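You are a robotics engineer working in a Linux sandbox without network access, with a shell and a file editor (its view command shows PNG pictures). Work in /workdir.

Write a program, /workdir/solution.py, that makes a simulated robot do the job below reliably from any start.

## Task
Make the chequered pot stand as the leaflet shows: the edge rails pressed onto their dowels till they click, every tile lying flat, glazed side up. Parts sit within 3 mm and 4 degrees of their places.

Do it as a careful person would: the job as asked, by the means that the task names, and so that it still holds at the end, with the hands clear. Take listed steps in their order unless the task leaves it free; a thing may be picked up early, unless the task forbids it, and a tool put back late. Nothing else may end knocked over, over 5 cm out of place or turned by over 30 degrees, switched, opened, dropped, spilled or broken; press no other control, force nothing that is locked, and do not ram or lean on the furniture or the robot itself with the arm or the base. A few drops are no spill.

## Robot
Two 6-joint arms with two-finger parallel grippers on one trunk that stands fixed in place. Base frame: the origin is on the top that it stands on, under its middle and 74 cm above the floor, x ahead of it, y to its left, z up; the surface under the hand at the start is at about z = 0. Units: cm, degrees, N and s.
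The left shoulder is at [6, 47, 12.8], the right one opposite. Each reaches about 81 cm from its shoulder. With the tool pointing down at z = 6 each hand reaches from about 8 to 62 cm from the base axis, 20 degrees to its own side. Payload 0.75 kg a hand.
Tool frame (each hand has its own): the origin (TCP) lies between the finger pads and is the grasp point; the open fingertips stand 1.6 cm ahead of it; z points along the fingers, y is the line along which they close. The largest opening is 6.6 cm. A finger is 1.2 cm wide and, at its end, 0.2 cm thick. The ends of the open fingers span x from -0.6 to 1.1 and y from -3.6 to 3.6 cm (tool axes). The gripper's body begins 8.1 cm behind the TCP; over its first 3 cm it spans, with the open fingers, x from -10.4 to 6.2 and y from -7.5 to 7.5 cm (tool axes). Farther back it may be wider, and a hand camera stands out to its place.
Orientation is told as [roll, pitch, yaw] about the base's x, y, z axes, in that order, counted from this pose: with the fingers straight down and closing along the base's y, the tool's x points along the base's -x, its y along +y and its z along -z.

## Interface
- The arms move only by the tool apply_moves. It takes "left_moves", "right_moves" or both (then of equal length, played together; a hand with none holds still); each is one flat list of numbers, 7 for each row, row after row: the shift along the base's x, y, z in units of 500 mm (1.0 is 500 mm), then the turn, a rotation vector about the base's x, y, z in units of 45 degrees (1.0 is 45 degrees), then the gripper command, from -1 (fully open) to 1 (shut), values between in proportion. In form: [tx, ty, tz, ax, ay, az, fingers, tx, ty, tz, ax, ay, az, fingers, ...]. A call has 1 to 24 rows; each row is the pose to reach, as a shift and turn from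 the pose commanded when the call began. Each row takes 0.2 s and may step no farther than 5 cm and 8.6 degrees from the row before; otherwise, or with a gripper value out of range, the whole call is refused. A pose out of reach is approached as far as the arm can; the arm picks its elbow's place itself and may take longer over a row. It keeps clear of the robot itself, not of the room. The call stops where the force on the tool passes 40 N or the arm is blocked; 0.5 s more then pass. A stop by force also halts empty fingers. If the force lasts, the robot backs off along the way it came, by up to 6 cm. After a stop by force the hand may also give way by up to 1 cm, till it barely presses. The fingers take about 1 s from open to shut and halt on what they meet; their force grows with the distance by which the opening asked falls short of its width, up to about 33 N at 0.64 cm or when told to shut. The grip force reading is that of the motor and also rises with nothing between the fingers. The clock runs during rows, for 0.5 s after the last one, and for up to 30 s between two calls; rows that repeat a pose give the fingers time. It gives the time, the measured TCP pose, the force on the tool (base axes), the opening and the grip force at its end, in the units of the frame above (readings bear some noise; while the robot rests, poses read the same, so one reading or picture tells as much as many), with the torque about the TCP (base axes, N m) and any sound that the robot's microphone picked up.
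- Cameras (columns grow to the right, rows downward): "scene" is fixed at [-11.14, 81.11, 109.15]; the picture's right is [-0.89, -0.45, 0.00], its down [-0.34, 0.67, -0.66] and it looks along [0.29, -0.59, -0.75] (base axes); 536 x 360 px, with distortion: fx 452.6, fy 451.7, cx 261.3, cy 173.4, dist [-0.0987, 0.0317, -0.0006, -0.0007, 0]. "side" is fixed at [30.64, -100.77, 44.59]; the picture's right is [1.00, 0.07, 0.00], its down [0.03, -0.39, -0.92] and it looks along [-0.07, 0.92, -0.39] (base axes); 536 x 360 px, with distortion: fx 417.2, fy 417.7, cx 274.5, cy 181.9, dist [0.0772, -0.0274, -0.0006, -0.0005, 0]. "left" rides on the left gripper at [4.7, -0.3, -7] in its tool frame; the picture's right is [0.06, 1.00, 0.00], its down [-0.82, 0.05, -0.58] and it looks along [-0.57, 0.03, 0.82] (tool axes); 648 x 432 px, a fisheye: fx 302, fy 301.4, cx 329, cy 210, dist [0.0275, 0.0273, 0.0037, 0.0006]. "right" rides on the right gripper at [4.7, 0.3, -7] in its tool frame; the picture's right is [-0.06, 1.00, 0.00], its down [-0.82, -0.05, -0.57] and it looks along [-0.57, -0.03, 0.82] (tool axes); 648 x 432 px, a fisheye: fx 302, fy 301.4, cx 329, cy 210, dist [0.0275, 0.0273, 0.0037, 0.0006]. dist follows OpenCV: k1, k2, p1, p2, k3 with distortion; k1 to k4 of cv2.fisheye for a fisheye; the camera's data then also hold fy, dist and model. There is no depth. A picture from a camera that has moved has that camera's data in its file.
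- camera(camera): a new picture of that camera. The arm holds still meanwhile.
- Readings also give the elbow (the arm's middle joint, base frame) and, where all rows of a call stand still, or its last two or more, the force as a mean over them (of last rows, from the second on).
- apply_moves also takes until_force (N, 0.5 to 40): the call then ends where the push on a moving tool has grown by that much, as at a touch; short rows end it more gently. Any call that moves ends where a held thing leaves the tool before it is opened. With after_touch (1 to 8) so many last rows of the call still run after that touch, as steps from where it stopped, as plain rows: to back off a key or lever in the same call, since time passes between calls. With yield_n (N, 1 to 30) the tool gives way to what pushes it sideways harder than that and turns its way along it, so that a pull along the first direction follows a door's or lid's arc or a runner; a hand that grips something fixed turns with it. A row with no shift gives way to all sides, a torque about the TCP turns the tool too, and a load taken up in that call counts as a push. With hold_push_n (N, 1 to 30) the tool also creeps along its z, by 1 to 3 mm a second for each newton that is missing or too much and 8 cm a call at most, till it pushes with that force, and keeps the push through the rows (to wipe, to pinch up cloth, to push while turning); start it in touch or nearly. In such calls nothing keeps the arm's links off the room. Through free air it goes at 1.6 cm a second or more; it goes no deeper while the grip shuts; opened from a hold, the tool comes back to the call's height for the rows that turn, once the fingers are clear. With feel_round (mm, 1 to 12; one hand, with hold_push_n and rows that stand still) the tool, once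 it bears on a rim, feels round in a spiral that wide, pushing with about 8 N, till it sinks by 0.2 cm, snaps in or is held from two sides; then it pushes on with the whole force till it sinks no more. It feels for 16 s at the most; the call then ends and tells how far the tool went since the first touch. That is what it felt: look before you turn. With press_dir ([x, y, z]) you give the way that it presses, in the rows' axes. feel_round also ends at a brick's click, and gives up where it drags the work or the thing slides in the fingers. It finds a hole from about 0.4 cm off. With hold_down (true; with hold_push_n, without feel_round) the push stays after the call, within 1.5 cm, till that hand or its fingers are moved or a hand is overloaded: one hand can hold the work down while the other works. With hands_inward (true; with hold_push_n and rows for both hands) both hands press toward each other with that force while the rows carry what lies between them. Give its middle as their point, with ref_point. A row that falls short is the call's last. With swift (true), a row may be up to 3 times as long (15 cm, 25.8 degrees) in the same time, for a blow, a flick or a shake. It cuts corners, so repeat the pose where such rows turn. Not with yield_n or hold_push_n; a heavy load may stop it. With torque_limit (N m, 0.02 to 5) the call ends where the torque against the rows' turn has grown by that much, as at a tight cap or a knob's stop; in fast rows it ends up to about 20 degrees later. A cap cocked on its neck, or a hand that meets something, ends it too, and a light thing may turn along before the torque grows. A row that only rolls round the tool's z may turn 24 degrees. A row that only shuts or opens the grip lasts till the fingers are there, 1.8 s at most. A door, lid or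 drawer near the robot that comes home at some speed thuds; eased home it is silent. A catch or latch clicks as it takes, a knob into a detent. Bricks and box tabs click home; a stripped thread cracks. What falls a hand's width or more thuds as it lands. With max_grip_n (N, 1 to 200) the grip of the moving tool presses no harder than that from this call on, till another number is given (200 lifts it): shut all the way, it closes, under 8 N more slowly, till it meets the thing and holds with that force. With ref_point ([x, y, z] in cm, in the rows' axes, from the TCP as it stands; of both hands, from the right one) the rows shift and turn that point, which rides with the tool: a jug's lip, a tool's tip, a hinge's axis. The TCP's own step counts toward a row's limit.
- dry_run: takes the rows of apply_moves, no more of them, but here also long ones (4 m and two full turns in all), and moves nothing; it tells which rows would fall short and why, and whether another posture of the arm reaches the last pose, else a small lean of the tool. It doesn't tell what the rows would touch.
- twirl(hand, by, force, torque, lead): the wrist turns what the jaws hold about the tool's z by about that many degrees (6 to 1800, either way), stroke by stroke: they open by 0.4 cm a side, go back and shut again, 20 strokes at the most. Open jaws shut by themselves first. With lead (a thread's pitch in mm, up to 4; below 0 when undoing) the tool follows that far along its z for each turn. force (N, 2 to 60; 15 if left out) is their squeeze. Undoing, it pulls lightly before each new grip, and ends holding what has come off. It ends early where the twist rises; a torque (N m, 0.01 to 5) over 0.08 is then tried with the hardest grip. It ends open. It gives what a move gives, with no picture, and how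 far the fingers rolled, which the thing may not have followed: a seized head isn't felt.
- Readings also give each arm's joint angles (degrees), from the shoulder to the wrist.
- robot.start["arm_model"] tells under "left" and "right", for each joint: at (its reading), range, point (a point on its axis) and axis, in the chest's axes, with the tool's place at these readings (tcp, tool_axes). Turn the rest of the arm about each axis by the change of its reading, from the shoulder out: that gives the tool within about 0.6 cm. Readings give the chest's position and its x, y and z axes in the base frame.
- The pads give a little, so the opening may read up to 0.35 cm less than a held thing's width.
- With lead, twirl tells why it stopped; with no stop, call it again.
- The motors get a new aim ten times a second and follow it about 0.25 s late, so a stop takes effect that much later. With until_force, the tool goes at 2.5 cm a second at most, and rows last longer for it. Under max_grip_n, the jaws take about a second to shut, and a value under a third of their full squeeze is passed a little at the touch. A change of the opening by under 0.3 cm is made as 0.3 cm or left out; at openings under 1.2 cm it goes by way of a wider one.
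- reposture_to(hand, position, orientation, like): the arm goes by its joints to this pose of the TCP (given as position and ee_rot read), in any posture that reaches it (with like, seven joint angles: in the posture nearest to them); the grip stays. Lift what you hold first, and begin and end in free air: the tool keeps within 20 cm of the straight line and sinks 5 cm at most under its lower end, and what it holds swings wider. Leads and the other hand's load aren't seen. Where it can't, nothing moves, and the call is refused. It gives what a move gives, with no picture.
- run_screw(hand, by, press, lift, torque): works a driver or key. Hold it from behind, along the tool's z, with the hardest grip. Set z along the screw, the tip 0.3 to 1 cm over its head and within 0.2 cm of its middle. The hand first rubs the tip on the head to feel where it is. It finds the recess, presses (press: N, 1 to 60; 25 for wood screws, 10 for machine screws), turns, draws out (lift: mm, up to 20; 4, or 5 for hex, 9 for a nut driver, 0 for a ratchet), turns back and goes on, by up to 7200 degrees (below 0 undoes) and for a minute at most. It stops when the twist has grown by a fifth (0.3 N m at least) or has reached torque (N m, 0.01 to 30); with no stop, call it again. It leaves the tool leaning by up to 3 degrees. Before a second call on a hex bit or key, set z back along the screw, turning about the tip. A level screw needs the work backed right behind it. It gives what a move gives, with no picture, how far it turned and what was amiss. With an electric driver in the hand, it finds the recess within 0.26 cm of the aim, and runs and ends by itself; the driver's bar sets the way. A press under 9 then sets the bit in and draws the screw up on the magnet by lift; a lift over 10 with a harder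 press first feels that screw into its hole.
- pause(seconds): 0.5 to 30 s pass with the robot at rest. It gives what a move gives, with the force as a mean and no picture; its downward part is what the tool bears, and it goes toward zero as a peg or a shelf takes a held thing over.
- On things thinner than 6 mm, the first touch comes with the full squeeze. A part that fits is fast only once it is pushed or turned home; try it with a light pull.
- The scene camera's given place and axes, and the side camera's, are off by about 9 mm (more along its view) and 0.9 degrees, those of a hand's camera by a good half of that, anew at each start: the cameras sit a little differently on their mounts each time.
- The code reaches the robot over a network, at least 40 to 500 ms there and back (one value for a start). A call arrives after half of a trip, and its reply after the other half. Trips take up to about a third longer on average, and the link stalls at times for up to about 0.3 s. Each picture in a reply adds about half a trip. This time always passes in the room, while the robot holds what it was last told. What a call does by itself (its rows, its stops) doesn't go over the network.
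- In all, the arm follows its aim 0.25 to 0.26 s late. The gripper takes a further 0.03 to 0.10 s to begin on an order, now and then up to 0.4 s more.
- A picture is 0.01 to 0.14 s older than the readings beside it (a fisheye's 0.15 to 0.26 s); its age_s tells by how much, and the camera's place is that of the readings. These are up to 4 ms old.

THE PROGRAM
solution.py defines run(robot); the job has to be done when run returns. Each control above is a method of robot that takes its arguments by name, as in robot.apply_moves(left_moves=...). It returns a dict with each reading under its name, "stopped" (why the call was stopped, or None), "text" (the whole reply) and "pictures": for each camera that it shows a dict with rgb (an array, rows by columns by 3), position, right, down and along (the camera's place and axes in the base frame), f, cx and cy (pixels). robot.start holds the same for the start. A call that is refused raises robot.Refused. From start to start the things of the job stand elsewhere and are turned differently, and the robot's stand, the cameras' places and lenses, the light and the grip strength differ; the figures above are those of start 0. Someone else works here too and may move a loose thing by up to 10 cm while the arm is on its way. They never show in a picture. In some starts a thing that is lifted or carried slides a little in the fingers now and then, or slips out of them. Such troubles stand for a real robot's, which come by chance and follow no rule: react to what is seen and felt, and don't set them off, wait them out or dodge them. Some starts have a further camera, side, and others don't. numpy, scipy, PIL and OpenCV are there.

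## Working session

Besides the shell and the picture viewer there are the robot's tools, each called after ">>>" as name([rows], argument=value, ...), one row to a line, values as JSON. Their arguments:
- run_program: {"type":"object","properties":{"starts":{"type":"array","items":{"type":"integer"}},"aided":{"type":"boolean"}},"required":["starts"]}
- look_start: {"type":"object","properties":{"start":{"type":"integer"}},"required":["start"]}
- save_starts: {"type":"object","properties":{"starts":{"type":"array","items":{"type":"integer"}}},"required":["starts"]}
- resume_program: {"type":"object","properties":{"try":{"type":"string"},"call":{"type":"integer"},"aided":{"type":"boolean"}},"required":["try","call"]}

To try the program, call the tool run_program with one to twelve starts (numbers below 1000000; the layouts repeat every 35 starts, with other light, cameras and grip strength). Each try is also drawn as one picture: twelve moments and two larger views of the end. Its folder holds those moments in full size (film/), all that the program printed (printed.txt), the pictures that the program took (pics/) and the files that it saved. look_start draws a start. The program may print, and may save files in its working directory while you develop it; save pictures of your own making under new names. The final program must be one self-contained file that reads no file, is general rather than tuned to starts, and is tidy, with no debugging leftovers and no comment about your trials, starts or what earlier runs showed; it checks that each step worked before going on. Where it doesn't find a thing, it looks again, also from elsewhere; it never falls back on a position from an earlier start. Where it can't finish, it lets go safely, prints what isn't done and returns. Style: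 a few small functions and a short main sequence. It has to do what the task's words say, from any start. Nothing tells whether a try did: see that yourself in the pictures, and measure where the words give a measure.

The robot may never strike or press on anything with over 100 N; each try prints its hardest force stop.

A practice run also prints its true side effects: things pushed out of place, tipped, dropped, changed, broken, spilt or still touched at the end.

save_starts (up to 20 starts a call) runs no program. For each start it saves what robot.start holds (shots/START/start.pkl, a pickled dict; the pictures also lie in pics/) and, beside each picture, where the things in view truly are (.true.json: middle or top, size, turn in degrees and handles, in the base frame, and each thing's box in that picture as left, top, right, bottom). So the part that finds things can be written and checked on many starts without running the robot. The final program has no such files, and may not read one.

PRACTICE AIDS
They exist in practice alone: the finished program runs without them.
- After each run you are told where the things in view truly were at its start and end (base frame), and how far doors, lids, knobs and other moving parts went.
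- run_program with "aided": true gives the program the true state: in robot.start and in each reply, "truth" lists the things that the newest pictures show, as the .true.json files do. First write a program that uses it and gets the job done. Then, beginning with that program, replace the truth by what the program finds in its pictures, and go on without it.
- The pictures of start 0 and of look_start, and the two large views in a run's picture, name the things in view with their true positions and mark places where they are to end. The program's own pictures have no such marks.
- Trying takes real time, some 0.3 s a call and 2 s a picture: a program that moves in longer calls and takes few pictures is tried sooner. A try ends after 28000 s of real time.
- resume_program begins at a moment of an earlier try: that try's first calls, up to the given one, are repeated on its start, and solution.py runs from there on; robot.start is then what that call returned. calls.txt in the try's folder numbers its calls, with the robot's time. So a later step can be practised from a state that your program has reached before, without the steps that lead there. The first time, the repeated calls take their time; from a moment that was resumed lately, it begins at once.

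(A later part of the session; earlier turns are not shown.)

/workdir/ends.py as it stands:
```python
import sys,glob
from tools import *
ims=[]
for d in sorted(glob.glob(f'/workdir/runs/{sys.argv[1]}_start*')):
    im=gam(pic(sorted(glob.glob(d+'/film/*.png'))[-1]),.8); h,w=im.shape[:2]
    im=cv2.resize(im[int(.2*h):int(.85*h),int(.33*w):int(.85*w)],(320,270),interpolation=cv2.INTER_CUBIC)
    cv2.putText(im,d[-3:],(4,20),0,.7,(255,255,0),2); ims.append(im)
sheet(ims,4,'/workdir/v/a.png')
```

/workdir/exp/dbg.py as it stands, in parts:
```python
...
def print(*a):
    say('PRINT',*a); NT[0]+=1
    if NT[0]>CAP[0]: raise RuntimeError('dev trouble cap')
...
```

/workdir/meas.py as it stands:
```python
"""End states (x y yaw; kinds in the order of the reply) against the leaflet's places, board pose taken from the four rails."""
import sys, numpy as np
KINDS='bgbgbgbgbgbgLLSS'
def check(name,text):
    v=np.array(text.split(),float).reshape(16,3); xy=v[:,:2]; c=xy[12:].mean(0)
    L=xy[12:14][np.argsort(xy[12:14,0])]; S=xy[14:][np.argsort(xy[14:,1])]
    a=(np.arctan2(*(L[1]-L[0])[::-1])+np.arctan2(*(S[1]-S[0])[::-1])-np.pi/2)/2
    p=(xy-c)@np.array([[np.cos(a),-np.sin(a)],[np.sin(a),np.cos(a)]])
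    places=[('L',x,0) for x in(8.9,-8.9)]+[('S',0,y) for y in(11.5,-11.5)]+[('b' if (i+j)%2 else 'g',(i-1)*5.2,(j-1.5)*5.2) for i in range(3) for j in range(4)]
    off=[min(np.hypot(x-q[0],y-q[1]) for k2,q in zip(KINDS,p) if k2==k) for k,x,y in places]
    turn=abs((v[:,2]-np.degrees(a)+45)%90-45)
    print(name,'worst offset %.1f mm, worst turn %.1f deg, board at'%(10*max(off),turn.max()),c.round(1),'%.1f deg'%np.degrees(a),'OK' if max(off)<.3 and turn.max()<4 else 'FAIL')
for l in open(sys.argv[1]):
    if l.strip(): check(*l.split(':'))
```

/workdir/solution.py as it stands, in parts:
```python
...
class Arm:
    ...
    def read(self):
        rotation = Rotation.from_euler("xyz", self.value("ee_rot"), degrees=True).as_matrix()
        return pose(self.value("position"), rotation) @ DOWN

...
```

View /workdir/v/a.png

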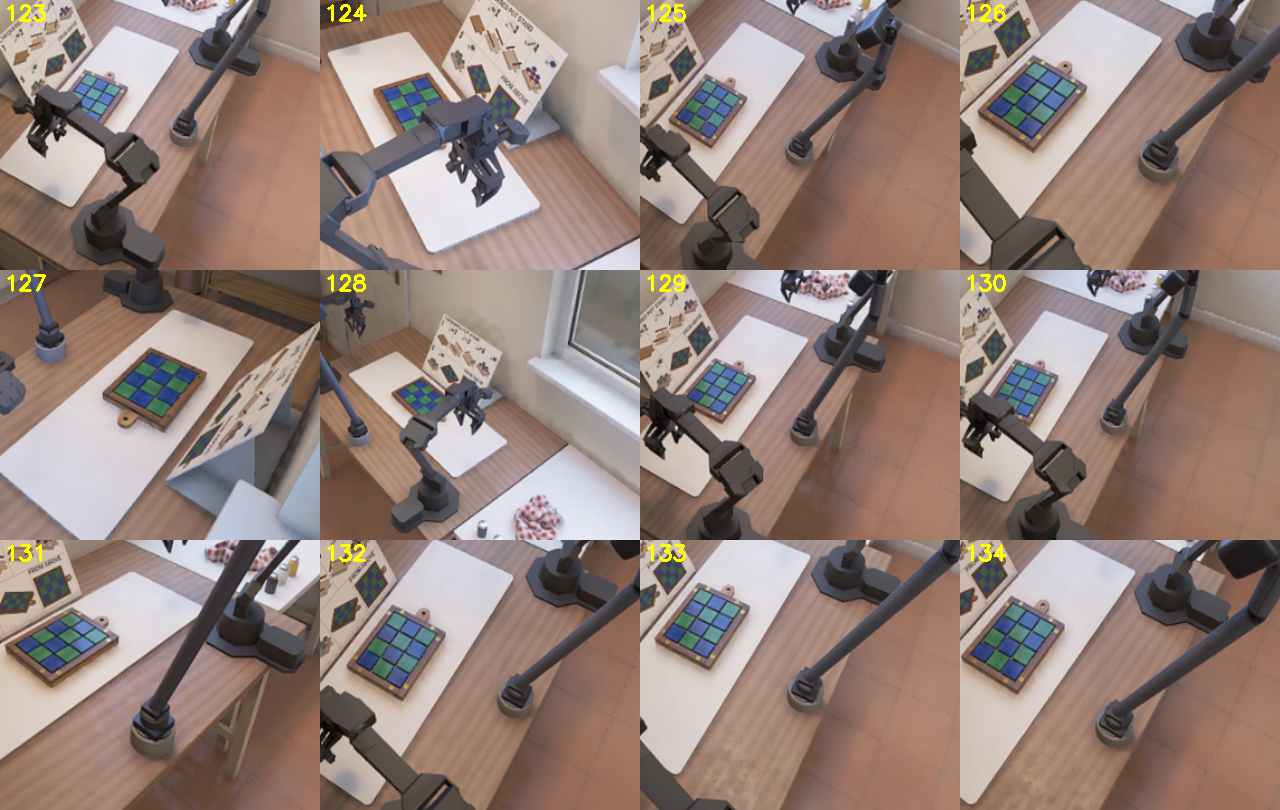

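>>> run_program(starts=[135,136,137,138,139,141,142,143,144,145,146])

```text
start 135: the program ran to its end; ended at 1021 s after 507 calls; force stops 0; side effects: none; picture: runs/036_start135/film.png
truly, at the start (base frame, cm): blue tile middle [19.2, 6.1, 1.8], turned -76.0 degrees; green tile middle [35.4, 30.2, 1.8], turned -51.0 degrees; blue tile middle [22.5, -11.1, 1.8], turned -93.0 degrees; green tile middle [22.4, -24.4, 1.8], turned 20.0 degrees; blue tile middle [35.6, 22.3, 1.8], turned -178.0 degrees; green tile middle [41.9, -49.0, 1.8], turned -180.0 degrees; blue tile middle [33.6, -45.9, 1.8], turned 24.0 degrees; green tile middle [17.9, 15.6, 1.5], turned 111.0 degrees; blue tile middle [32.5, 15.5, 1.8], turned -91.0 degrees; green tile middle [32.5, -29.5, 1.8], turned -92.0 degrees; blue tile middle [9.3, -27.0, 0.6], turned -170.0 degrees; green tile middle [17.6, 36.5, 1.3], turned 151.0 degrees; long edge rail middle [41.5, 22.8, 1.8], turned -90.0 degrees; long edge rail middle [47.0, 22.8, 1.8], turned -90.0 degrees; short edge rail middle [41.5, -37.0, 1.8], turned 0.0 degrees; short edge rail middle [47.0, -37.0, 1.8], turned 0.0 degrees
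truly, at the end (base frame, cm): blue tile middle [36.6, -2.2, 3.4], turned -90.0 degrees; green tile middle [36.6, 3.0, 3.4], turned -90.0 degrees; blue tile middle [31.5, -7.5, 3.4], turned -90.0 degrees; green tile middle [41.8, -12.6, 3.4], turned 0.0 degrees; blue tile middle [31.4, 3.0, 3.4], turned -180.0 degrees; green tile middle [36.6, -7.4, 3.4], turned -90.0 degrees; blue tile middle [41.8, -7.3, 3.4], turned 90.0 degrees; green tile middle [31.4, -2.2, 3.4], turned 0.0 degrees; blue tile middle [41.8, 3.0, 3.4], turned -90.0 degrees; green tile middle [31.5, -12.6, 3.4], turned -90.0 degrees; blue tile middle [36.6, -12.7, 3.4], turned -180.0 degrees; green tile middle [41.8, -2.1, 3.4], turned -90.0 degrees; long edge rail middle [45.5, -4.8, 3.4], turned -90.0 degrees; long edge rail middle [27.7, -4.8, 3.4], turned -90.0 degrees; short edge rail middle [36.6, 6.7, 3.4], turned 90.0 degrees; short edge rail middle [36.7, -16.3, 3.4], turned 90.0 degrees
All rails have clicked and all tiles lie flat.

start 136: the program ran to its end; ended at 1392 s after 641 calls; force stops 0; side effects: none; picture: runs/036_start136/film.png
truly, at the start (base frame, cm): blue tile middle [20.7, 38.4, 1.8], turned 151.0 degrees; green tile middle [33.2, 44.4, 1.8], turned 106.0 degrees; blue tile middle [24.5, -30.6, 1.8], turned -55.0 degrees; green tile middle [8.6, -18.5, 0.6], turned 13.0 degrees; blue tile middle [32.5, 33.5, 1.8], turned -88.0 degrees; green tile middle [40.6, -41.2, 1.5], turned 21.0 degrees; blue tile middle [32.1, -41.1, 1.4], turned 179.0 degrees; green tile middle [24.4, 22.2, 1.8], turned -83.0 degrees; blue tile middle [36.4, 26.0, 1.8], turned 92.0 degrees; green tile middle [32.5, -19.5, 1.8], turned -92.0 degrees;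 blue tile middle [21.7, -4.6, 1.8], turned 52.0 degrees; green tile middle [17.5, 25.8, 1.3], turned 88.0 degrees; long edge rail middle [41.5, 32.8, 1.8], turned -90.0 degrees; long edge rail middle [47.0, 32.8, 1.8], turned -90.0 degrees; short edge rail middle [41.5, -27.0, 1.8], turned 0.0 degrees; short edge rail middle [47.0, -27.0, 1.8], turned 0.0 degrees
truly, at the end (base frame, cm): blue tile middle [41.7, 13.4, 3.4], turned 91.0 degrees; green tile middle [31.3, 7.9, 3.4], turned 91.0 degrees; blue tile middle [36.8, -2.4, 3.4], turned 1.0 degrees; green tile middle [31.6, -2.5, 3.4], turned 1.0 degrees; blue tile middle [36.5, 8.1, 3.4], turned -89.0 degrees; green tile middle [36.6, 2.8, 3.4], turned 91.0 degrees; blue tile middle [41.9, 2.9, 3.4], turned 1.0 degrees; green tile middle [36.5, 13.2, 3.4], turned -89.0 degrees; blue tile middle [31.2, 13.1, 3.4], turned 91.0 degrees; green tile middle [42.0, -2.3, 3.4], turned -88.0 degrees; blue tile middle [31.4, 2.7, 3.4], turned 91.0 degrees; green tile middle [41.8, 8.1, 3.4], turned 1.0 degrees; long edge rail middle [45.5, 5.6, 3.4], turned -89.0 degrees; long edge rail middle [27.7, 5.2, 3.4], turned -89.0 degrees; short edge rail middle [36.4, 16.9, 3.4], turned 91.0 degrees; short edge rail middle [36.8, -6.1, 3.4], turned 91.0 degrees
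Setback: stopped in row 9 (left hand): the held thing left the tool; the commanded pose is now the measured one.
Setback: stopped in row 5 (left hand): the held thing left the tool; the commanded pose is now the measured one.
Setback: stopped in row 4 (left hand): the held thing left the tool; the commanded pose is now the measured one.
Setback: stopped in row 5 (left hand): the held thing left the tool; the commanded pose is now the measured one.
All rails have clicked and all tiles lie flat.

start 137: the program ran to its end; ended at 1177 s after 560 calls; force stops 0; side effects: none; picture: runs/036_start137/film.png
truly, at the start (base frame, cm): blue tile middle [20.6, 5.0, 1.8], turned 52.0 degrees; green tile middle [32.5, 31.5, 1.8], turned -86.0 degrees; blue tile middle [17.7, -22.9, 1.5], turned -125.0 degrees; green tile middle [21.8, -4.4, 1.8], turned 79.0 degrees; blue tile middle [34.4, 16.1, 1.8], turned 107.0 degrees; green tile middle [37.5, -50.3, 1.7], turned -11.0 degrees; blue tile middle [35.4, -40.4, 1.8], turned 139.0 degrees; green tile middle [20.8, 12.9, 1.8], turned 89.0 degrees; blue tile middle [52.0, 28.3, 1.5], turned -4.0 degrees; green tile middle [32.5, -29.5, 1.8], turned -92.0 degrees; blue tile middle [23.5, -38.5, 1.8], turned -55.0 degrees; green tile middle [18.8, 32.2, 1.7], turned -113.0 degrees; long edge rail middle [41.5, 22.8, 1.8], turned -90.0 degrees; long edge rail middle [47.0, 22.8, 1.8], turned -90.0 degrees; short edge rail middle [41.5, -37.0, 1.8], turned 0.0 degrees; short edge rail middle [47.0, -37.0, 1.8], turned 0.0 degrees
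truly, at the end (base frame, cm): blue tile middle [36.8, -2.2, 3.4], turned 0.0 degrees; green tile middle [36.7, 3.0, 3.4], turned 180.0 degrees; blue tile middle [36.8, -12.6, 3.4], turned 180.0 degrees; green tile middle [41.9, -12.6, 3.4], turned 90.0 degrees; blue tile middle [42.0, 3.0, 3.4], turned 90.0 degrees; green tile middle [31.5, -12.7, 3.4], turned 90.0 degrees; blue tile middle [31.6, -7.5, 3.4], turned -180.0 degrees; green tile middle [41.9, -2.2, 3.4], turned 180.0 degrees; blue tile middle [31.5, 3.0, 3.4], turned 0.0 degrees; green tile middle [36.7, -7.4, 3.4], turned -90.0 degrees; blue tile middle [41.9, -7.4, 3.4], turned 90.0 degrees; green tile middle [31.6, -2.3, 3.4], turned -180.0 degrees; long edge rail middle [45.6, -4.8, 3.4], turned -90.0 degrees; long edge rail middle [27.8, -4.8, 3.4], turned 90.0 degrees; short edge rail middle [36.7, 6.7, 3.4], turned 90.0 degrees; short edge rail middle [36.7, -16.3, 3.4], turned 90.0 degrees
Setback: the green tile isn't where it was.
All rails have clicked and all tiles lie flat.

start 138: the program ran to its end; ended at 1126 s after 541 calls; force stops 0; side effects: none; picture: runs/036_start138/film.png
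truly, at the start (base frame, cm): blue tile middle [14.5, 30.6, 0.6], turned -122.0 degrees; green tile middle [34.0, 49.8, 1.8], turned 99.0 degrees; blue tile middle [5.8, -12.7, 0.6], turned 134.0 degrees; green tile middle [30.3, -34.2, 1.8], turned 24.0 degrees; blue tile middle [52.1, 34.1, 1.4], turned -88.0 degrees; green tile middle [52.4, -29.9, 1.4], turned -87.0 degrees; blue tile middle [42.1, -34.6, 1.8], turned -66.0 degrees; green tile middle [18.0, 17.4, 1.5], turned 133.0 degrees; blue tile middle [32.5, 30.5, 1.8], turned -91.0 degrees; green tile middle [32.5, -14.5, 1.8], turned -92.0 degrees; blue tile middle [12.0, -23.7, 0.6], turned -141.0 degrees; green tile middle [24.1, 52.5, 1.4], turned 149.0 degrees; long edge rail middle [41.5, 37.8, 1.8], turned -90.0 degrees; long edge rail middle [47.0, 37.8, 1.8], turned -90.0 degrees; short edge rail middle [41.5, -22.0, 1.8], turned 0.0 degrees; short edge rail middle [47.0, -22.0, 1.8], turned 0.0 degrees
truly, at the end (base frame, cm): blue tile middle [41.5, 17.8, 3.4], turned -90.0 degrees; green tile middle [31.0, 12.5, 3.4], turned 90.0 degrees; blue tile middle [36.3, 2.2, 3.4], turned 0.0 degrees; green tile middle [36.2, 7.3, 3.4], turned 0.0 degrees; blue tile middle [31.0, 17.7, 3.4], turned -90.0 degrees; green tile middle [31.0, 2.1, 3.4], turned -90.0 degrees; blue tile middle [41.5, 7.4, 3.4], turned -90.0 degrees; green tile middle [41.4, 12.5, 3.4], turned 90.0 degrees; blue tile middle [36.2, 12.5, 3.4], turned -90.0 degrees; green tile middle [41.4, 2.1, 3.4], turned -90.0 degrees; blue tile middle [31.0, 7.3, 3.4], turned 90.0 degrees; green tile middle [36.2, 17.7, 3.4], turned 90.0 degrees; long edge rail middle [27.3, 9.9, 3.4], turned -90.0 degrees; long edge rail middle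 [45.1, 9.9, 3.4], turned -90.0 degrees; short edge rail middle [36.2, -1.6, 3.4], turned 90.0 degrees; short edge rail middle [36.2, 21.4, 3.4], turned -90.0 degrees
All rails have clicked and all tiles lie flat.

start 139: the program ran to its end; ended at 961 s after 516 calls; force stops 0; side effects: none; picture: runs/036_start139/film.png
truly, at the start (base frame, cm): blue tile middle [11.6, 30.5, 0.6], turned -75.0 degrees; green tile middle [35.6, 42.2, 1.8], turned -59.0 degrees; blue tile middle [25.4, -23.6, 1.8], turned -58.0 degrees; green tile middle [14.3, 6.3, 0.6], turned 146.0 degrees; blue tile middle [33.7, 32.5, 1.8], turned -102.0 degrees; green tile middle [40.9, -39.1, 1.8], turned 95.0 degrees; blue tile middle [32.5, -27.5, 1.8], turned -87.0 degrees; green tile middle [25.1, 22.9, 1.8], turned 90.0 degrees; blue tile middle [32.5, 25.5, 1.8], turned -91.0 degrees; green tile middle [32.5, -19.5, 1.8], turned -92.0 degrees; blue tile middle [28.3, -39.8, 1.8], turned 50.0 degrees; green tile middle [17.5, 18.0, 1.4], turned 29.0 degrees; long edge rail middle [41.5, 32.8, 1.8], turned -90.0 degrees; long edge rail middle [47.0, 32.8, 1.8], turned -90.0 degrees; short edge rail middle [41.5, -27.0, 1.8], turned 0.0 degrees; short edge rail middle [47.0, -27.0, 1.8], turned 0.0 degrees
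truly, at the end (base frame, cm): blue tile middle [42.0, 12.9, 3.4], turned -90.0 degrees; green tile middle [36.9, 2.4, 3.4], turned -180.0 degrees; blue tile middle [31.7, 2.4, 3.4], turned 0.0 degrees; green tile middle [36.8, 12.8, 3.4], turned -180.0 degrees; blue tile middle [36.8, 7.7, 3.4], turned -90.0 degrees; green tile middle [31.7, -2.8, 3.4], turned 90.0 degrees; blue tile middle [42.0, 2.5, 3.4], turned -90.0 degrees; green tile middle [31.6, 7.6, 3.4], turned 90.0 degrees; blue tile middle [31.7, 12.8, 3.4], turned -90.0 degrees; green tile middle [42.1, -2.7, 3.4], turned -90.0 degrees; blue tile middle [37.0, -2.8, 3.4], turned -180.0 degrees; green tile middle [42.1, 7.7, 3.4], turned -180.0 degrees; long edge rail middle [45.8, 5.1, 3.4], turned -90.0 degrees; long edge rail middle [28.0, 5.0, 3.4], turned -90.0 degrees; short edge rail middle [36.8, 16.6, 3.4], turned 90.0 degrees; short edge rail middle [36.9, -6.4, 3.4], turned 90.0 degrees
All rails have clicked and all tiles lie flat.

start 141: the program ran to its end; ended at 1030 s after 557 calls; force stops 0; side effects: none; picture: runs/036_start141/film.png
truly, at the start (base frame, cm): blue tile middle [10.5, 20.4, 0.6], turned -115.0 degrees; green tile middle [32.5, 41.5, 1.8], turned -86.0 degrees; blue tile middle [22.1, -7.7, 1.8], turned -76.0 degrees; green tile middle [16.8, -34.6, 1.3], turned -108.0 degrees; blue tile middle [32.8, 32.5, 1.8], turned 11.0 degrees; green tile middle [44.0, -40.7, 1.5], turned -1.0 degrees; blue tile middle [32.5, -27.5, 1.8], turned -87.0 degrees; green tile middle [20.4, 8.0, 1.8], turned -72.0 degrees; blue tile middle [32.5, 25.5, 1.8], turned -91.0 degrees; green tile middle [32.5, -19.5, 1.8], turned -92.0 degrees; blue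 tile middle [22.3, -26.7, 1.8], turned 62.0 degrees; green tile middle [22.1, 45.1, 1.8], turned 88.0 degrees; long edge rail middle [41.5, 32.8, 1.8], turned -90.0 degrees; long edge rail middle [47.0, 32.8, 1.8], turned -90.0 degrees; short edge rail middle [41.5, -27.0, 1.8], turned 0.0 degrees; short edge rail middle [47.0, -27.0, 1.8], turned 0.0 degrees
truly, at the end (base frame, cm): blue tile middle [41.8, 12.9, 3.4], turned -89.0 degrees; green tile middle [31.4, 7.6, 3.4], turned -89.0 degrees; blue tile middle [31.5, 2.4, 3.4], turned -89.0 degrees; green tile middle [36.7, 2.4, 3.4], turned 1.0 degrees; blue tile middle [31.3, 12.8, 3.4], turned 1.0 degrees; green tile middle [31.5, -2.8, 3.4], turned 91.0 degrees; blue tile middle [36.8, -2.8, 3.4], turned 1.0 degrees; green tile middle [41.8, 7.6, 3.4], turned -89.0 degrees; blue tile middle [36.7, 7.6, 3.4], turned -89.0 degrees; green tile middle [41.9, -2.7, 3.4], turned -89.0 degrees; blue tile middle [41.9, 2.4, 3.4], turned 1.0 degrees; green tile middle [36.5, 12.8, 3.4], turned 1.0 degrees; long edge rail middle [45.6, 5.1, 3.4], turned -89.0 degrees; long edge rail middle [27.8, 4.9, 3.4], turned -89.0 degrees; short edge rail middle [36.5, 16.5, 3.4], turned 91.0 degrees; short edge rail middle [36.8, -6.5, 3.4], turned 91.0 degrees
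Setback: stopped in row 8 (right hand): the held thing left the tool; the commanded pose is now the measured one.
Setback: stopped in row 10 (right hand): the held thing left the tool; the commanded pose is now the measured one.
Setback: stopped in row 5 (right hand): the held thing left the tool; the commanded pose is now the measured one.
Setback: stopped in row 5 (right hand): the held thing left the tool; the commanded pose is now the measured one.
All rails have clicked and all tiles lie flat.

start 142: the program ran to its end; ended at 1029 s after 545 calls; force stops 0; side effects: none; picture: runs/036_start142/film.png
truly, at the start (base frame, cm): blue tile middle [17.7, 12.3, 1.4], turned 106.0 degrees; green tile middle [33.2, 41.6, 1.6], turned -91.0 degrees; blue tile middle [17.3, -22.4, 1.4], turned 27.0 degrees; green tile middle [24.9, -35.2, 1.8], turned 167.0 degrees; blue tile middle [33.4, 29.3, 1.8], turned 75.0 degrees; green tile middle [33.6, -42.8, 1.8], turned 145.0 degrees; blue tile middle [32.5, -32.5, 1.8], turned -87.0 degrees; green tile middle [22.3, -13.6, 1.8], turned -140.0 degrees; blue tile middle [32.5, 20.5, 1.8], turned -91.0 degrees; green tile middle [32.5, -24.5, 1.8], turned -92.0 degrees; blue tile middle [12.0, -34.0, 0.6], turned -3.0 degrees; green tile middle [9.4, 23.6, 0.6], turned -1.0 degrees; long edge rail middle [41.5, 27.8, 1.8], turned -90.0 degrees; long edge rail middle [47.0, 27.8, 1.8], turned -90.0 degrees; short edge rail middle [41.5, -32.0, 1.8], turned 0.0 degrees; short edge rail middle [47.0, -32.0, 1.8], turned 0.0 degrees
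truly, at the end (base frame, cm): blue tile middle [31.5, 8.2, 3.4], turned 90.0 degrees; green tile middle [41.8, 2.9, 3.4], turned 180.0 degrees; blue tile middle [36.6, -7.5, 3.4], turned 0.0 degrees; green tile middle [36.7, -2.3, 3.4], turned -90.0 degrees; blue tile middle [41.9, 8.2, 3.4], turned 0.0 degrees; green tile middle [31.5, 3.0, 3.4], turned -90.0 degrees; blue tile middle [31.4, -2.3, 3.4], turned -90.0 degrees; green tile middle [31.5, -7.5, 3.4], turned 180.0 degrees; blue tile middle [36.7, 2.9, 3.4], turned -90.0 degrees; green tile middle [41.8, -7.5, 3.4], turned 180.0 degrees; blue tile middle [41.9, -2.3, 3.4], turned 90.0 degrees; green tile middle [36.7, 8.2, 3.4], turned 0.0 degrees; long edge rail middle [45.6, 0.3, 3.4], turned -90.0 degrees; long edge rail middle [27.8, 0.4, 3.4], turned -90.0 degrees; short edge rail middle [36.7, -11.2, 3.4], turned 90.0 degrees; short edge rail middle [36.7, 11.8, 3.4], turned 90.0 degrees
All rails have clicked and all tiles lie flat.

start 143: the program ran to its end; ended at 1307 s after 544 calls; force stops 0; side effects: none; picture: runs/036_start143/film.png
truly, at the start (base frame, cm): blue tile middle [20.5, 23.0, 1.8], turned 122.0 degrees; green tile middle [32.5, 31.5, 1.8], turned -86.0 degrees; blue tile middle [11.7, 1.0, 0.6], turned 115.0 degrees; green tile middle [20.9, -28.9, 1.8], turned -78.0 degrees; blue tile middle [32.5, 23.5, 1.8], turned -87.0 degrees; green tile middle [34.5, -49.8, 1.8], turned -132.0 degrees; blue tile middle [33.7, -42.3, 1.8], turned 83.0 degrees; green tile middle [12.2, 9.8, 0.6], turned 165.0 degrees; blue tile middle [36.1, 16.4, 1.8], turned -86.0 degrees; green tile middle [32.5, -29.5, 1.8], turned -92.0 degrees; blue tile middle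 [23.7, -46.8, 1.8], turned -31.0 degrees; green tile middle [19.9, 34.4, 1.8], turned -89.0 degrees; long edge rail middle [41.5, 22.8, 1.8], turned -90.0 degrees; long edge rail middle [47.0, 22.8, 1.8], turned -90.0 degrees; short edge rail middle [41.5, -37.0, 1.8], turned 0.0 degrees; short edge rail middle [47.0, -37.0, 1.8], turned 0.0 degrees
truly, at the end (base frame, cm): blue tile middle [31.6, 3.3, 3.4], turned -179.0 degrees; green tile middle [31.6, -1.9, 3.4], turned -179.0 degrees; blue tile middle [31.7, -7.2, 3.4], turned 91.0 degrees; green tile middle [31.7, -12.4, 3.4], turned -89.0 degrees; blue tile middle [36.7, -1.9, 3.4], turned -89.0 degrees; green tile middle [36.9, -7.1, 3.4], turned -89.0 degrees; blue tile middle [36.9, -12.3, 3.4], turned 91.0 degrees; green tile middle [42.0, -1.8, 3.4], turned -89.0 degrees; blue tile middle [41.9, 3.3, 3.4], turned -89.0 degrees; green tile middle [42.2, -12.2, 3.4], turned -89.0 degrees; blue tile middle [42.0, -7.0, 3.4], turned -89.0 degrees; green tile middle [36.7, 3.3, 3.4], turned -179.0 degrees; long edge rail middle [45.7, -4.4, 3.4], turned -89.0 degrees; long edge rail middle [27.9, -4.6, 3.4], turned -89.0 degrees; short edge rail middle [36.7, 7.0, 3.4], turned 91.0 degrees; short edge rail middle [37.0, -16.0, 3.4], turned 91.0 degrees
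All rails have clicked and all tiles lie flat.

start 144: the program ran to its end; ended at 1093 s after 557 calls; force stops 0; side effects: none; picture: runs/036_start144/film.png
truly, at the start (base frame, cm): blue tile middle [21.1, 31.9, 1.8], turned -48.0 degrees; green tile middle [33.8, 47.0, 1.5], turned 14.0 degrees; blue tile middle [16.4, -26.1, 1.3], turned -34.0 degrees; green tile middle [24.2, -24.3, 1.8], turned 166.0 degrees; blue tile middle [31.9, 31.8, 1.8], turned -1.0 degrees; green tile middle [33.5, -38.5, 1.8], turned 160.0 degrees; blue tile middle [40.6, -39.9, 1.8], turned -95.0 degrees; green tile middle [21.1, 1.7, 1.8], turned -39.0 degrees; blue tile middle [31.5, 22.9, 1.8], turned 28.0 degrees; green tile middle [32.5, -19.5, 1.8], turned -92.0 degrees; blue tile middle [21.2, -40.5, 1.6], turned -63.0 degrees; green tile middle [11.1, 30.4, 0.6], turned -3.0 degrees; long edge rail middle [41.5, 32.8, 1.8], turned -90.0 degrees; long edge rail middle [47.0, 32.8, 1.8], turned -90.0 degrees; short edge rail middle [41.5, -27.0, 1.8], turned 0.0 degrees; short edge rail middle [47.0, -27.0, 1.8], turned 0.0 degrees
truly, at the end (base frame, cm): blue tile middle [36.8, 7.9, 3.4], turned -89.0 degrees; green tile middle [42.0, 7.9, 3.4], turned -89.0 degrees; blue tile middle [36.9, -2.6, 3.4], turned 1.0 degrees; green tile middle [36.8, 2.7, 3.4], turned -179.0 degrees; blue tile middle [41.9, 13.2, 3.4], turned 1.0 degrees; green tile middle [31.7, -2.6, 3.4], turned -179.0 degrees; blue tile middle [31.6, 2.6, 3.4], turned 1.0 degrees; green tile middle [31.5, 7.8, 3.4], turned 1.0 degrees; blue tile middle [31.4, 13.0, 3.4], turned 1.0 degrees; green tile middle [42.0, -2.4, 3.4], turned -89.0 degrees; blue tile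 middle [42.0, 2.8, 3.4], turned -179.0 degrees; green tile middle [36.6, 13.1, 3.4], turned 1.0 degrees; long edge rail middle [45.7, 5.4, 3.4], turned -89.0 degrees; long edge rail middle [27.9, 5.1, 3.4], turned -89.0 degrees; short edge rail middle [36.6, 16.8, 3.4], turned 91.0 degrees; short edge rail middle [37.0, -6.2, 3.4], turned 91.0 degrees
Setback: stopped in row 6 (left hand): the held thing left the tool; the commanded pose is now the measured one.
Setback: stopped in row 8 (left hand): the held thing left the tool; the commanded pose is now the measured one.
All rails have clicked and all tiles lie flat.

start 145: the program ran to its end; ended at 1004 s after 514 calls; force stops 0; side effects: none; picture: runs/036_start145/film.png
truly, at the start (base frame, cm): blue tile middle [18.6, 29.6, 1.7], turned 137.0 degrees; green tile middle [33.2, 37.2, 1.5], turned -26.0 degrees; blue tile middle [21.6, -25.7, 1.8], turned -162.0 degrees; green tile middle [22.2, -42.3, 1.8], turned 35.0 degrees; blue tile middle [35.6, 29.1, 1.8], turned -165.0 degrees; green tile middle [34.2, -49.9, 1.8], turned -77.0 degrees; blue tile middle [35.4, -38.2, 1.8], turned 41.0 degrees; green tile middle [21.7, -0.7, 1.8], turned -7.0 degrees; blue tile middle [31.0, 13.4, 1.8], turned 86.0 degrees; green tile middle [33.8, -27.4, 1.8], turned -74.0 degrees; blue tile middle [10.4, -25.7, 0.6], turned 62.0 degrees; green tile middle [20.2, 8.1, 1.8], turned 65.0 degrees; long edge rail middle [41.5, 22.8, 1.8], turned -90.0 degrees; long edge rail middle [47.0, 22.8, 1.8], turned -90.0 degrees; short edge rail middle [41.5, -37.0, 1.8], turned 0.0 degrees; short edge rail middle [47.0, -37.0, 1.8], turned 0.0 degrees
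truly, at the end (base frame, cm): blue tile middle [36.8, -2.2, 3.4], turned -90.0 degrees; green tile middle [36.8, 3.1, 3.4], turned -90.0 degrees; blue tile middle [31.7, -7.4, 3.4], turned -180.0 degrees; green tile middle [42.0, -2.1, 3.4], turned -180.0 degrees; blue tile middle [42.0, 3.1, 3.4], turned -180.0 degrees; green tile middle [42.0, -12.5, 3.4], turned 0.0 degrees; blue tile middle [42.0, -7.3, 3.4], turned 90.0 degrees; green tile middle [36.8, -7.3, 3.4], turned 0.0 degrees; blue tile middle [31.6, 3.1, 3.4], turned 90.0 degrees; green tile middle [31.6, -12.6, 3.4], turned -90.0 degrees; blue tile middle [36.9, -12.6, 3.4], turned 0.0 degrees; green tile middle [31.6, -2.2, 3.4], turned 90.0 degrees; long edge rail middle [45.7, -4.7, 3.4], turned -90.0 degrees; long edge rail middle [27.9, -4.8, 3.4], turned -90.0 degrees; short edge rail middle [36.7, 6.8, 3.4], turned 90.0 degrees; short edge rail middle [36.9, -16.2, 3.4], turned 90.0 degrees
All rails have clicked and all tiles lie flat.

start 146: the program ran to its end; ended at 1010 s after 540 calls; force stops 0; side effects: none; picture: runs/036_start146/film.png
truly, at the start (base frame, cm): blue tile middle [21.3, 6.5, 1.8], turned 173.0 degrees; green tile middle [34.9, 35.6, 1.8], turned -46.0 degrees; blue tile middle [12.1, -17.0, 0.6], turned -67.0 degrees; green tile middle [12.9, -31.7, 0.6], turned -13.0 degrees; blue tile middle [31.3, 24.6, 1.8], turned 90.0 degrees; green tile middle [36.8, -51.3, 1.4], turned 116.0 degrees; blue tile middle [34.7, -39.7, 1.8], turned -160.0 degrees; green tile middle [8.2, 24.0, 0.6], turned -3.0 degrees; blue tile middle [32.5, 15.5, 1.8], turned -91.0 degrees; green tile middle [32.5, -29.5, 1.8], turned -92.0 degrees; blue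 tile middle [22.6, -22.8, 1.8], turned 174.0 degrees; green tile middle [11.8, 13.7, 0.6], turned -177.0 degrees; long edge rail middle [41.5, 22.8, 1.8], turned -90.0 degrees; long edge rail middle [47.0, 22.8, 1.8], turned -90.0 degrees; short edge rail middle [41.5, -37.0, 1.8], turned 0.0 degrees; short edge rail middle [47.0, -37.0, 1.8], turned 0.0 degrees
truly, at the end (base frame, cm): blue tile middle [31.5, 2.9, 3.4], turned 180.0 degrees; green tile middle [36.7, 2.9, 3.4], turned 180.0 degrees; blue tile middle [36.6, -12.7, 3.4], turned -90.0 degrees; green tile middle [41.8, -12.7, 3.4], turned 0.0 degrees; blue tile middle [36.6, -2.3, 3.4], turned 0.0 degrees; green tile middle [31.4, -12.7, 3.4], turned 179.0 degrees; blue tile middle [41.8, -7.5, 3.4], turned -90.0 degrees; green tile middle [41.8, -2.3, 3.4], turned 90.0 degrees; blue tile middle [41.9, 2.8, 3.4], turned -90.0 degrees; green tile middle [36.6, -7.5, 3.4], turned -90.0 degrees; blue tile middle [31.5, -7.4, 3.4], turned 180.0 degrees; green tile middle [31.4, -2.3, 3.4], turned -90.0 degrees; long edge rail middle [45.5, -4.9, 3.4], turned -90.0 degrees; long edge rail middle [27.7, -4.8, 3.4], turned -90.0 degrees; short edge rail middle [36.7, 6.6, 3.4], turned 90.0 degrees; short edge rail middle [36.6, -16.4, 3.4], turned 90.0 degrees
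Setback: stopped in row 2 (left hand): the held thing left the tool; the commanded pose is now the measured one.
Setback: the long rail isn't where it was.
All rails have clicked and all tiles lie flat.
```

```bash
cd /workdir; for r in 034_start140 035_start134 036_start146; do cmp solution.py runs/$r/solution.py && echo same; done; cat > end036.txt <<'E'
135: 36.6 -2.2 -90 36.6 3.0 -90 31.5 -7.5 -90 41.8 -12.6 0 31.4 3.0 -180 36.6 -7.4 -90 41.8 -7.3 90 31.4 -2.2 0 41.8 3.0 -90 31.5 -12.6 -90 36.6 -12.7 -180 41.8 -2.1 -90 45.5 -4.8 -90 27.7 -4.8 -90 36.6 6.7 90 36.7 -16.3 90
136: 41.7 13.4 91 31.3 7.9 91 36.8 -2.4 1 31.6 -2.5 1 36.5 8.1 -89 36.6 2.8 91 41.9 2.9 1 36.5 13.2 -89 31.2 13.1 91 42.0 -2.3 -88 31.4 2.7 91 41.8 8.1 1 45.5 5.6 -89 27.7 5.2 -89 36.4 16.9 91 36.8 -6.1 91
137: 36.8 -2.2 0 36.7 3.0 180 36.8 -12.6 180 41.9 -12.6 90 42.0 3.0 90 31.5 -12.7 90 31.6 -7.5 -180 41.9 -2.2 180 31.5 3.0 0 36.7 -7.4 -90 41.9 -7.4 90 31.6 -2.3 -180 45.6 -4.8 -90 27.8 -4.8 90 36.7 6.7 90 36.7 -16.3 90
138: 41.5 17.8 -90 31.0 12.5 90 36.3 2.2 0 36.2 7.3 0 31.0 17.7 -90 31.0 2.1 -90 41.5 7.4 -90 41.4 12.5 90 36.2 12.5 -90 41.4 2.1 -90 31.0 7.3 90 36.2 17.7 90 27.3 9.9 -90 45.1 9.9 -90 36.2 -1.6 90 36.2 21.4 -90
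139: 42.0 12.9 -90 36.9 2.4 -180 31.7 2.4 0 36.8 12.8 -180 36.8 7.7 -90 31.7 -2.8 90 42.0 2.5 -90 31.6 7.6 90 31.7 12.8 -90 42.1 -2.7 -90 37.0 -2.8 -180 42.1 7.7 -180 45.8 5.1 -90 28.0 5.0 -90 36.8 16.6 90 36.9 -6.4 90
141: 41.8 12.9 -89 31.4 7.6 -89 31.5 2.4 -89 36.7 2.4 1 31.3 12.8 1 31.5 -2.8 91 36.8 -2.8 1 41.8 7.6 -89 36.7 7.6 -89 41.9 -2.7 -89 41.9 2.4 1 36.5 12.8 1 45.6 5.1 -89 27.8 4.9 -89 36.5 16.5 91 36.8 -6.5 91
142: 31.5 8.2 90 41.8 2.9 180 36.6 -7.5 0 36.7 -2.3 -90 41.9 8.2 0 31.5 3.0 -90 31.4 -2.3 -90 31.5 -7.5 180 36.7 2.9 -90 41.8 -7.5 180 41.9 -2.3 90 36.7 8.2 0 45.6 0.3 -90 27.8 0.4 -90 36.7 -11.2 90 36.7 11.8 90
143: 31.6 3.3 -179 31.6 -1.9 -179 31.7 -7.2 91 31.7 -12.4 -89 36.7 -1.9 -89 36.9 -7.1 -89 36.9 -12.3 91 42.0 -1.8 -89 41.9 3.3 -89 42.2 -12.2 -89 42.0 -7.0 -89 36.7 3.3 -179 45.7 -4.4 -89 27.9 -4.6 -89 36.7 7.0 91 37.0 -16.0 91
144: 36.8 7.9 -89 42.0 7.9 -89 36.9 -2.6 1 36.8 2.7 -179 41.9 13.2 1 31.7 -2.6 -179 31.6 2.6 1 31.5 7.8 1 31.4 13.0 1 42.0 -2.4 -89 42.0 2.8 -179 36.6 13.1 1 45.7 5.4 -89 27.9 5.1 -89 36.6 16.8 91 37.0 -6.2 91
145: 36.8 -2.2 -90 36.8 3.1 -90 31.7 -7.4 -180 42.0 -2.1 -180 42.0 3.1 -180 42.0 -12.5 0 42.0 -7.3 90 36.8 -7.3 0 31.6 3.1 90 31.6 -12.6 -90 36.9 -12.6 0 31.6 -2.2 90 45.7 -4.7 -90 27.9 -4.8 -90 36.7 6.8 90 36.9 -16.2 90
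146: 31.5 2.9 180 36.7 2.9 180 36.6 -12.7 -90 41.8 -12.7 0 36.6 -2.3 0 31.4 -12.7 179 41.8 -7.5 -90 41.8 -2.3 90 41.9 2.8 -90 36.6 -7.5 -90 31.5 -7.4 180 31.4 -2.3 -90 45.5 -4.9 -90 27.7 -4.8 -90 36.7 6.6 90 36.6 -16.4 90
E
python3 meas.py end036.txt
for p in 'left the tool' "isn't where" "sit well"; do echo "$p: $(cat runs/03[456]_*/printed.txt | grep -c "$p") in $(grep -l "$p" runs/03[456]_*/printed.txt | wc -l) tries"; done
cat runs/03[456]_*/printed.txt | grep -v -E "left the tool|isn't where|sit well" | sort | uniq -c
grep -n -i -E 'trial|debug|truth|open\(|pickle|print\(' solution.py
python3 ends.py 036
```

```text
same
same
same
135 worst offset 1.1 mm, worst turn 0.1 deg, board at [36.6 -4.8] 0.1 deg OK
136 worst offset 1.1 mm, worst turn 0.9 deg, board at [36.6  5.4] 1.1 deg OK
137 worst offset 1.4 mm, worst turn 0.0 deg, board at [36.7 -4.8] 0.0 deg OK
138 worst offset 1.4 mm, worst turn 0.0 deg, board at [36.2  9.9] 0.0 deg OK
139 worst offset 1.1 mm, worst turn 0.3 deg, board at [36.9  5.1] 0.3 deg OK
141 worst offset 1.0 mm, worst turn 0.3 deg, board at [36.7  5. ] 0.7 deg OK
142 worst offset 1.1 mm, worst turn 0.2 deg, board at [36.7  0.3] -0.2 deg OK
143 worst offset 0.9 mm, worst turn 0.3 deg, board at [36.8 -4.5] 0.7 deg OK
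144 worst offset 1.4 mm, worst turn 0.0 deg, board at [36.8  5.3] 1.0 deg OK
145 worst offset 0.9 mm, worst turn 0.4 deg, board at [36.8 -4.7] 0.4 deg OK
146 worst offset 1.1 mm, worst turn 0.7 deg, board at [36.6 -4.9] -0.3 deg OK
left the tool: 17 in 9 tries
isn't where: 9 in 9 tries
sit well: 1 in 1 tries
     35 All rails have clicked and all tiles lie flat.
1724:            print(f"Setback: {trouble}.")
1742:    print("Not done: " + ", ".join(faults) + "." if faults else "All rails have clicked and all tiles lie flat.")
1752:            print(f"Giving up: {trouble}.")
```

View /workdir/v/a.png

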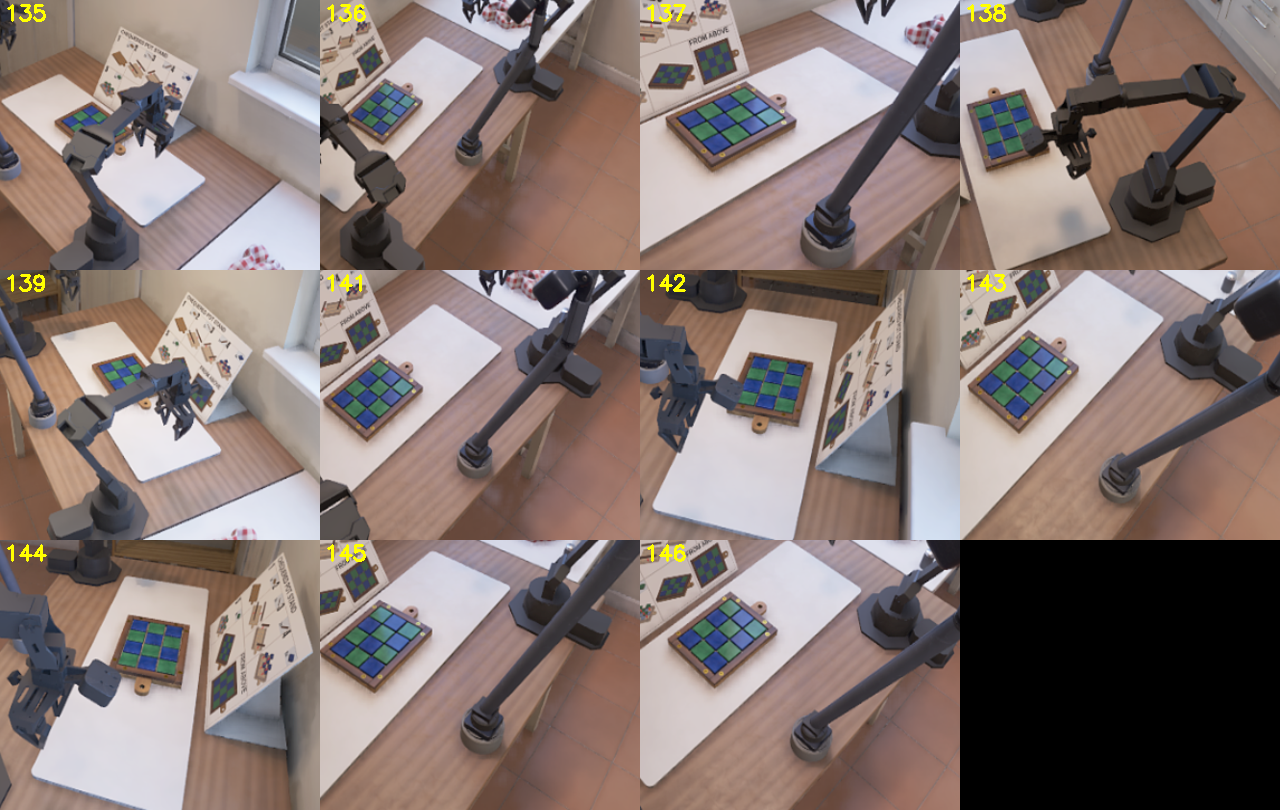

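```bash
cd /workdir && wc -l solution.py && python3 -c "import ast;ast.parse(open('solution.py').read());print('parses')" && md5sum solution.py && find . -name 'solution.py' -not -path './solution.py' | sort | tail -4 | xargs -r md5sum; echo '--- file reads / leftovers:'; grep -nE "open\(|pickle|np\.load|imread|imwrite|truth|DEBUG|TODO" solution.py || echo none
```

```text
1753 solution.py
parses
c703c0683f8ced6c24866b1d64ee225b  solution.py
c703c0683f8ced6c24866b1d64ee225b  ./runs/036_start143/solution.py
c703c0683f8ced6c24866b1d64ee225b  ./runs/036_start144/solution.py
c703c0683f8ced6c24866b1d64ee225b  ./runs/036_start145/solution.py
c703c0683f8ced6c24866b1d64ee225b  ./runs/036_start146/solution.py
--- file reads / leftovers:
none
```

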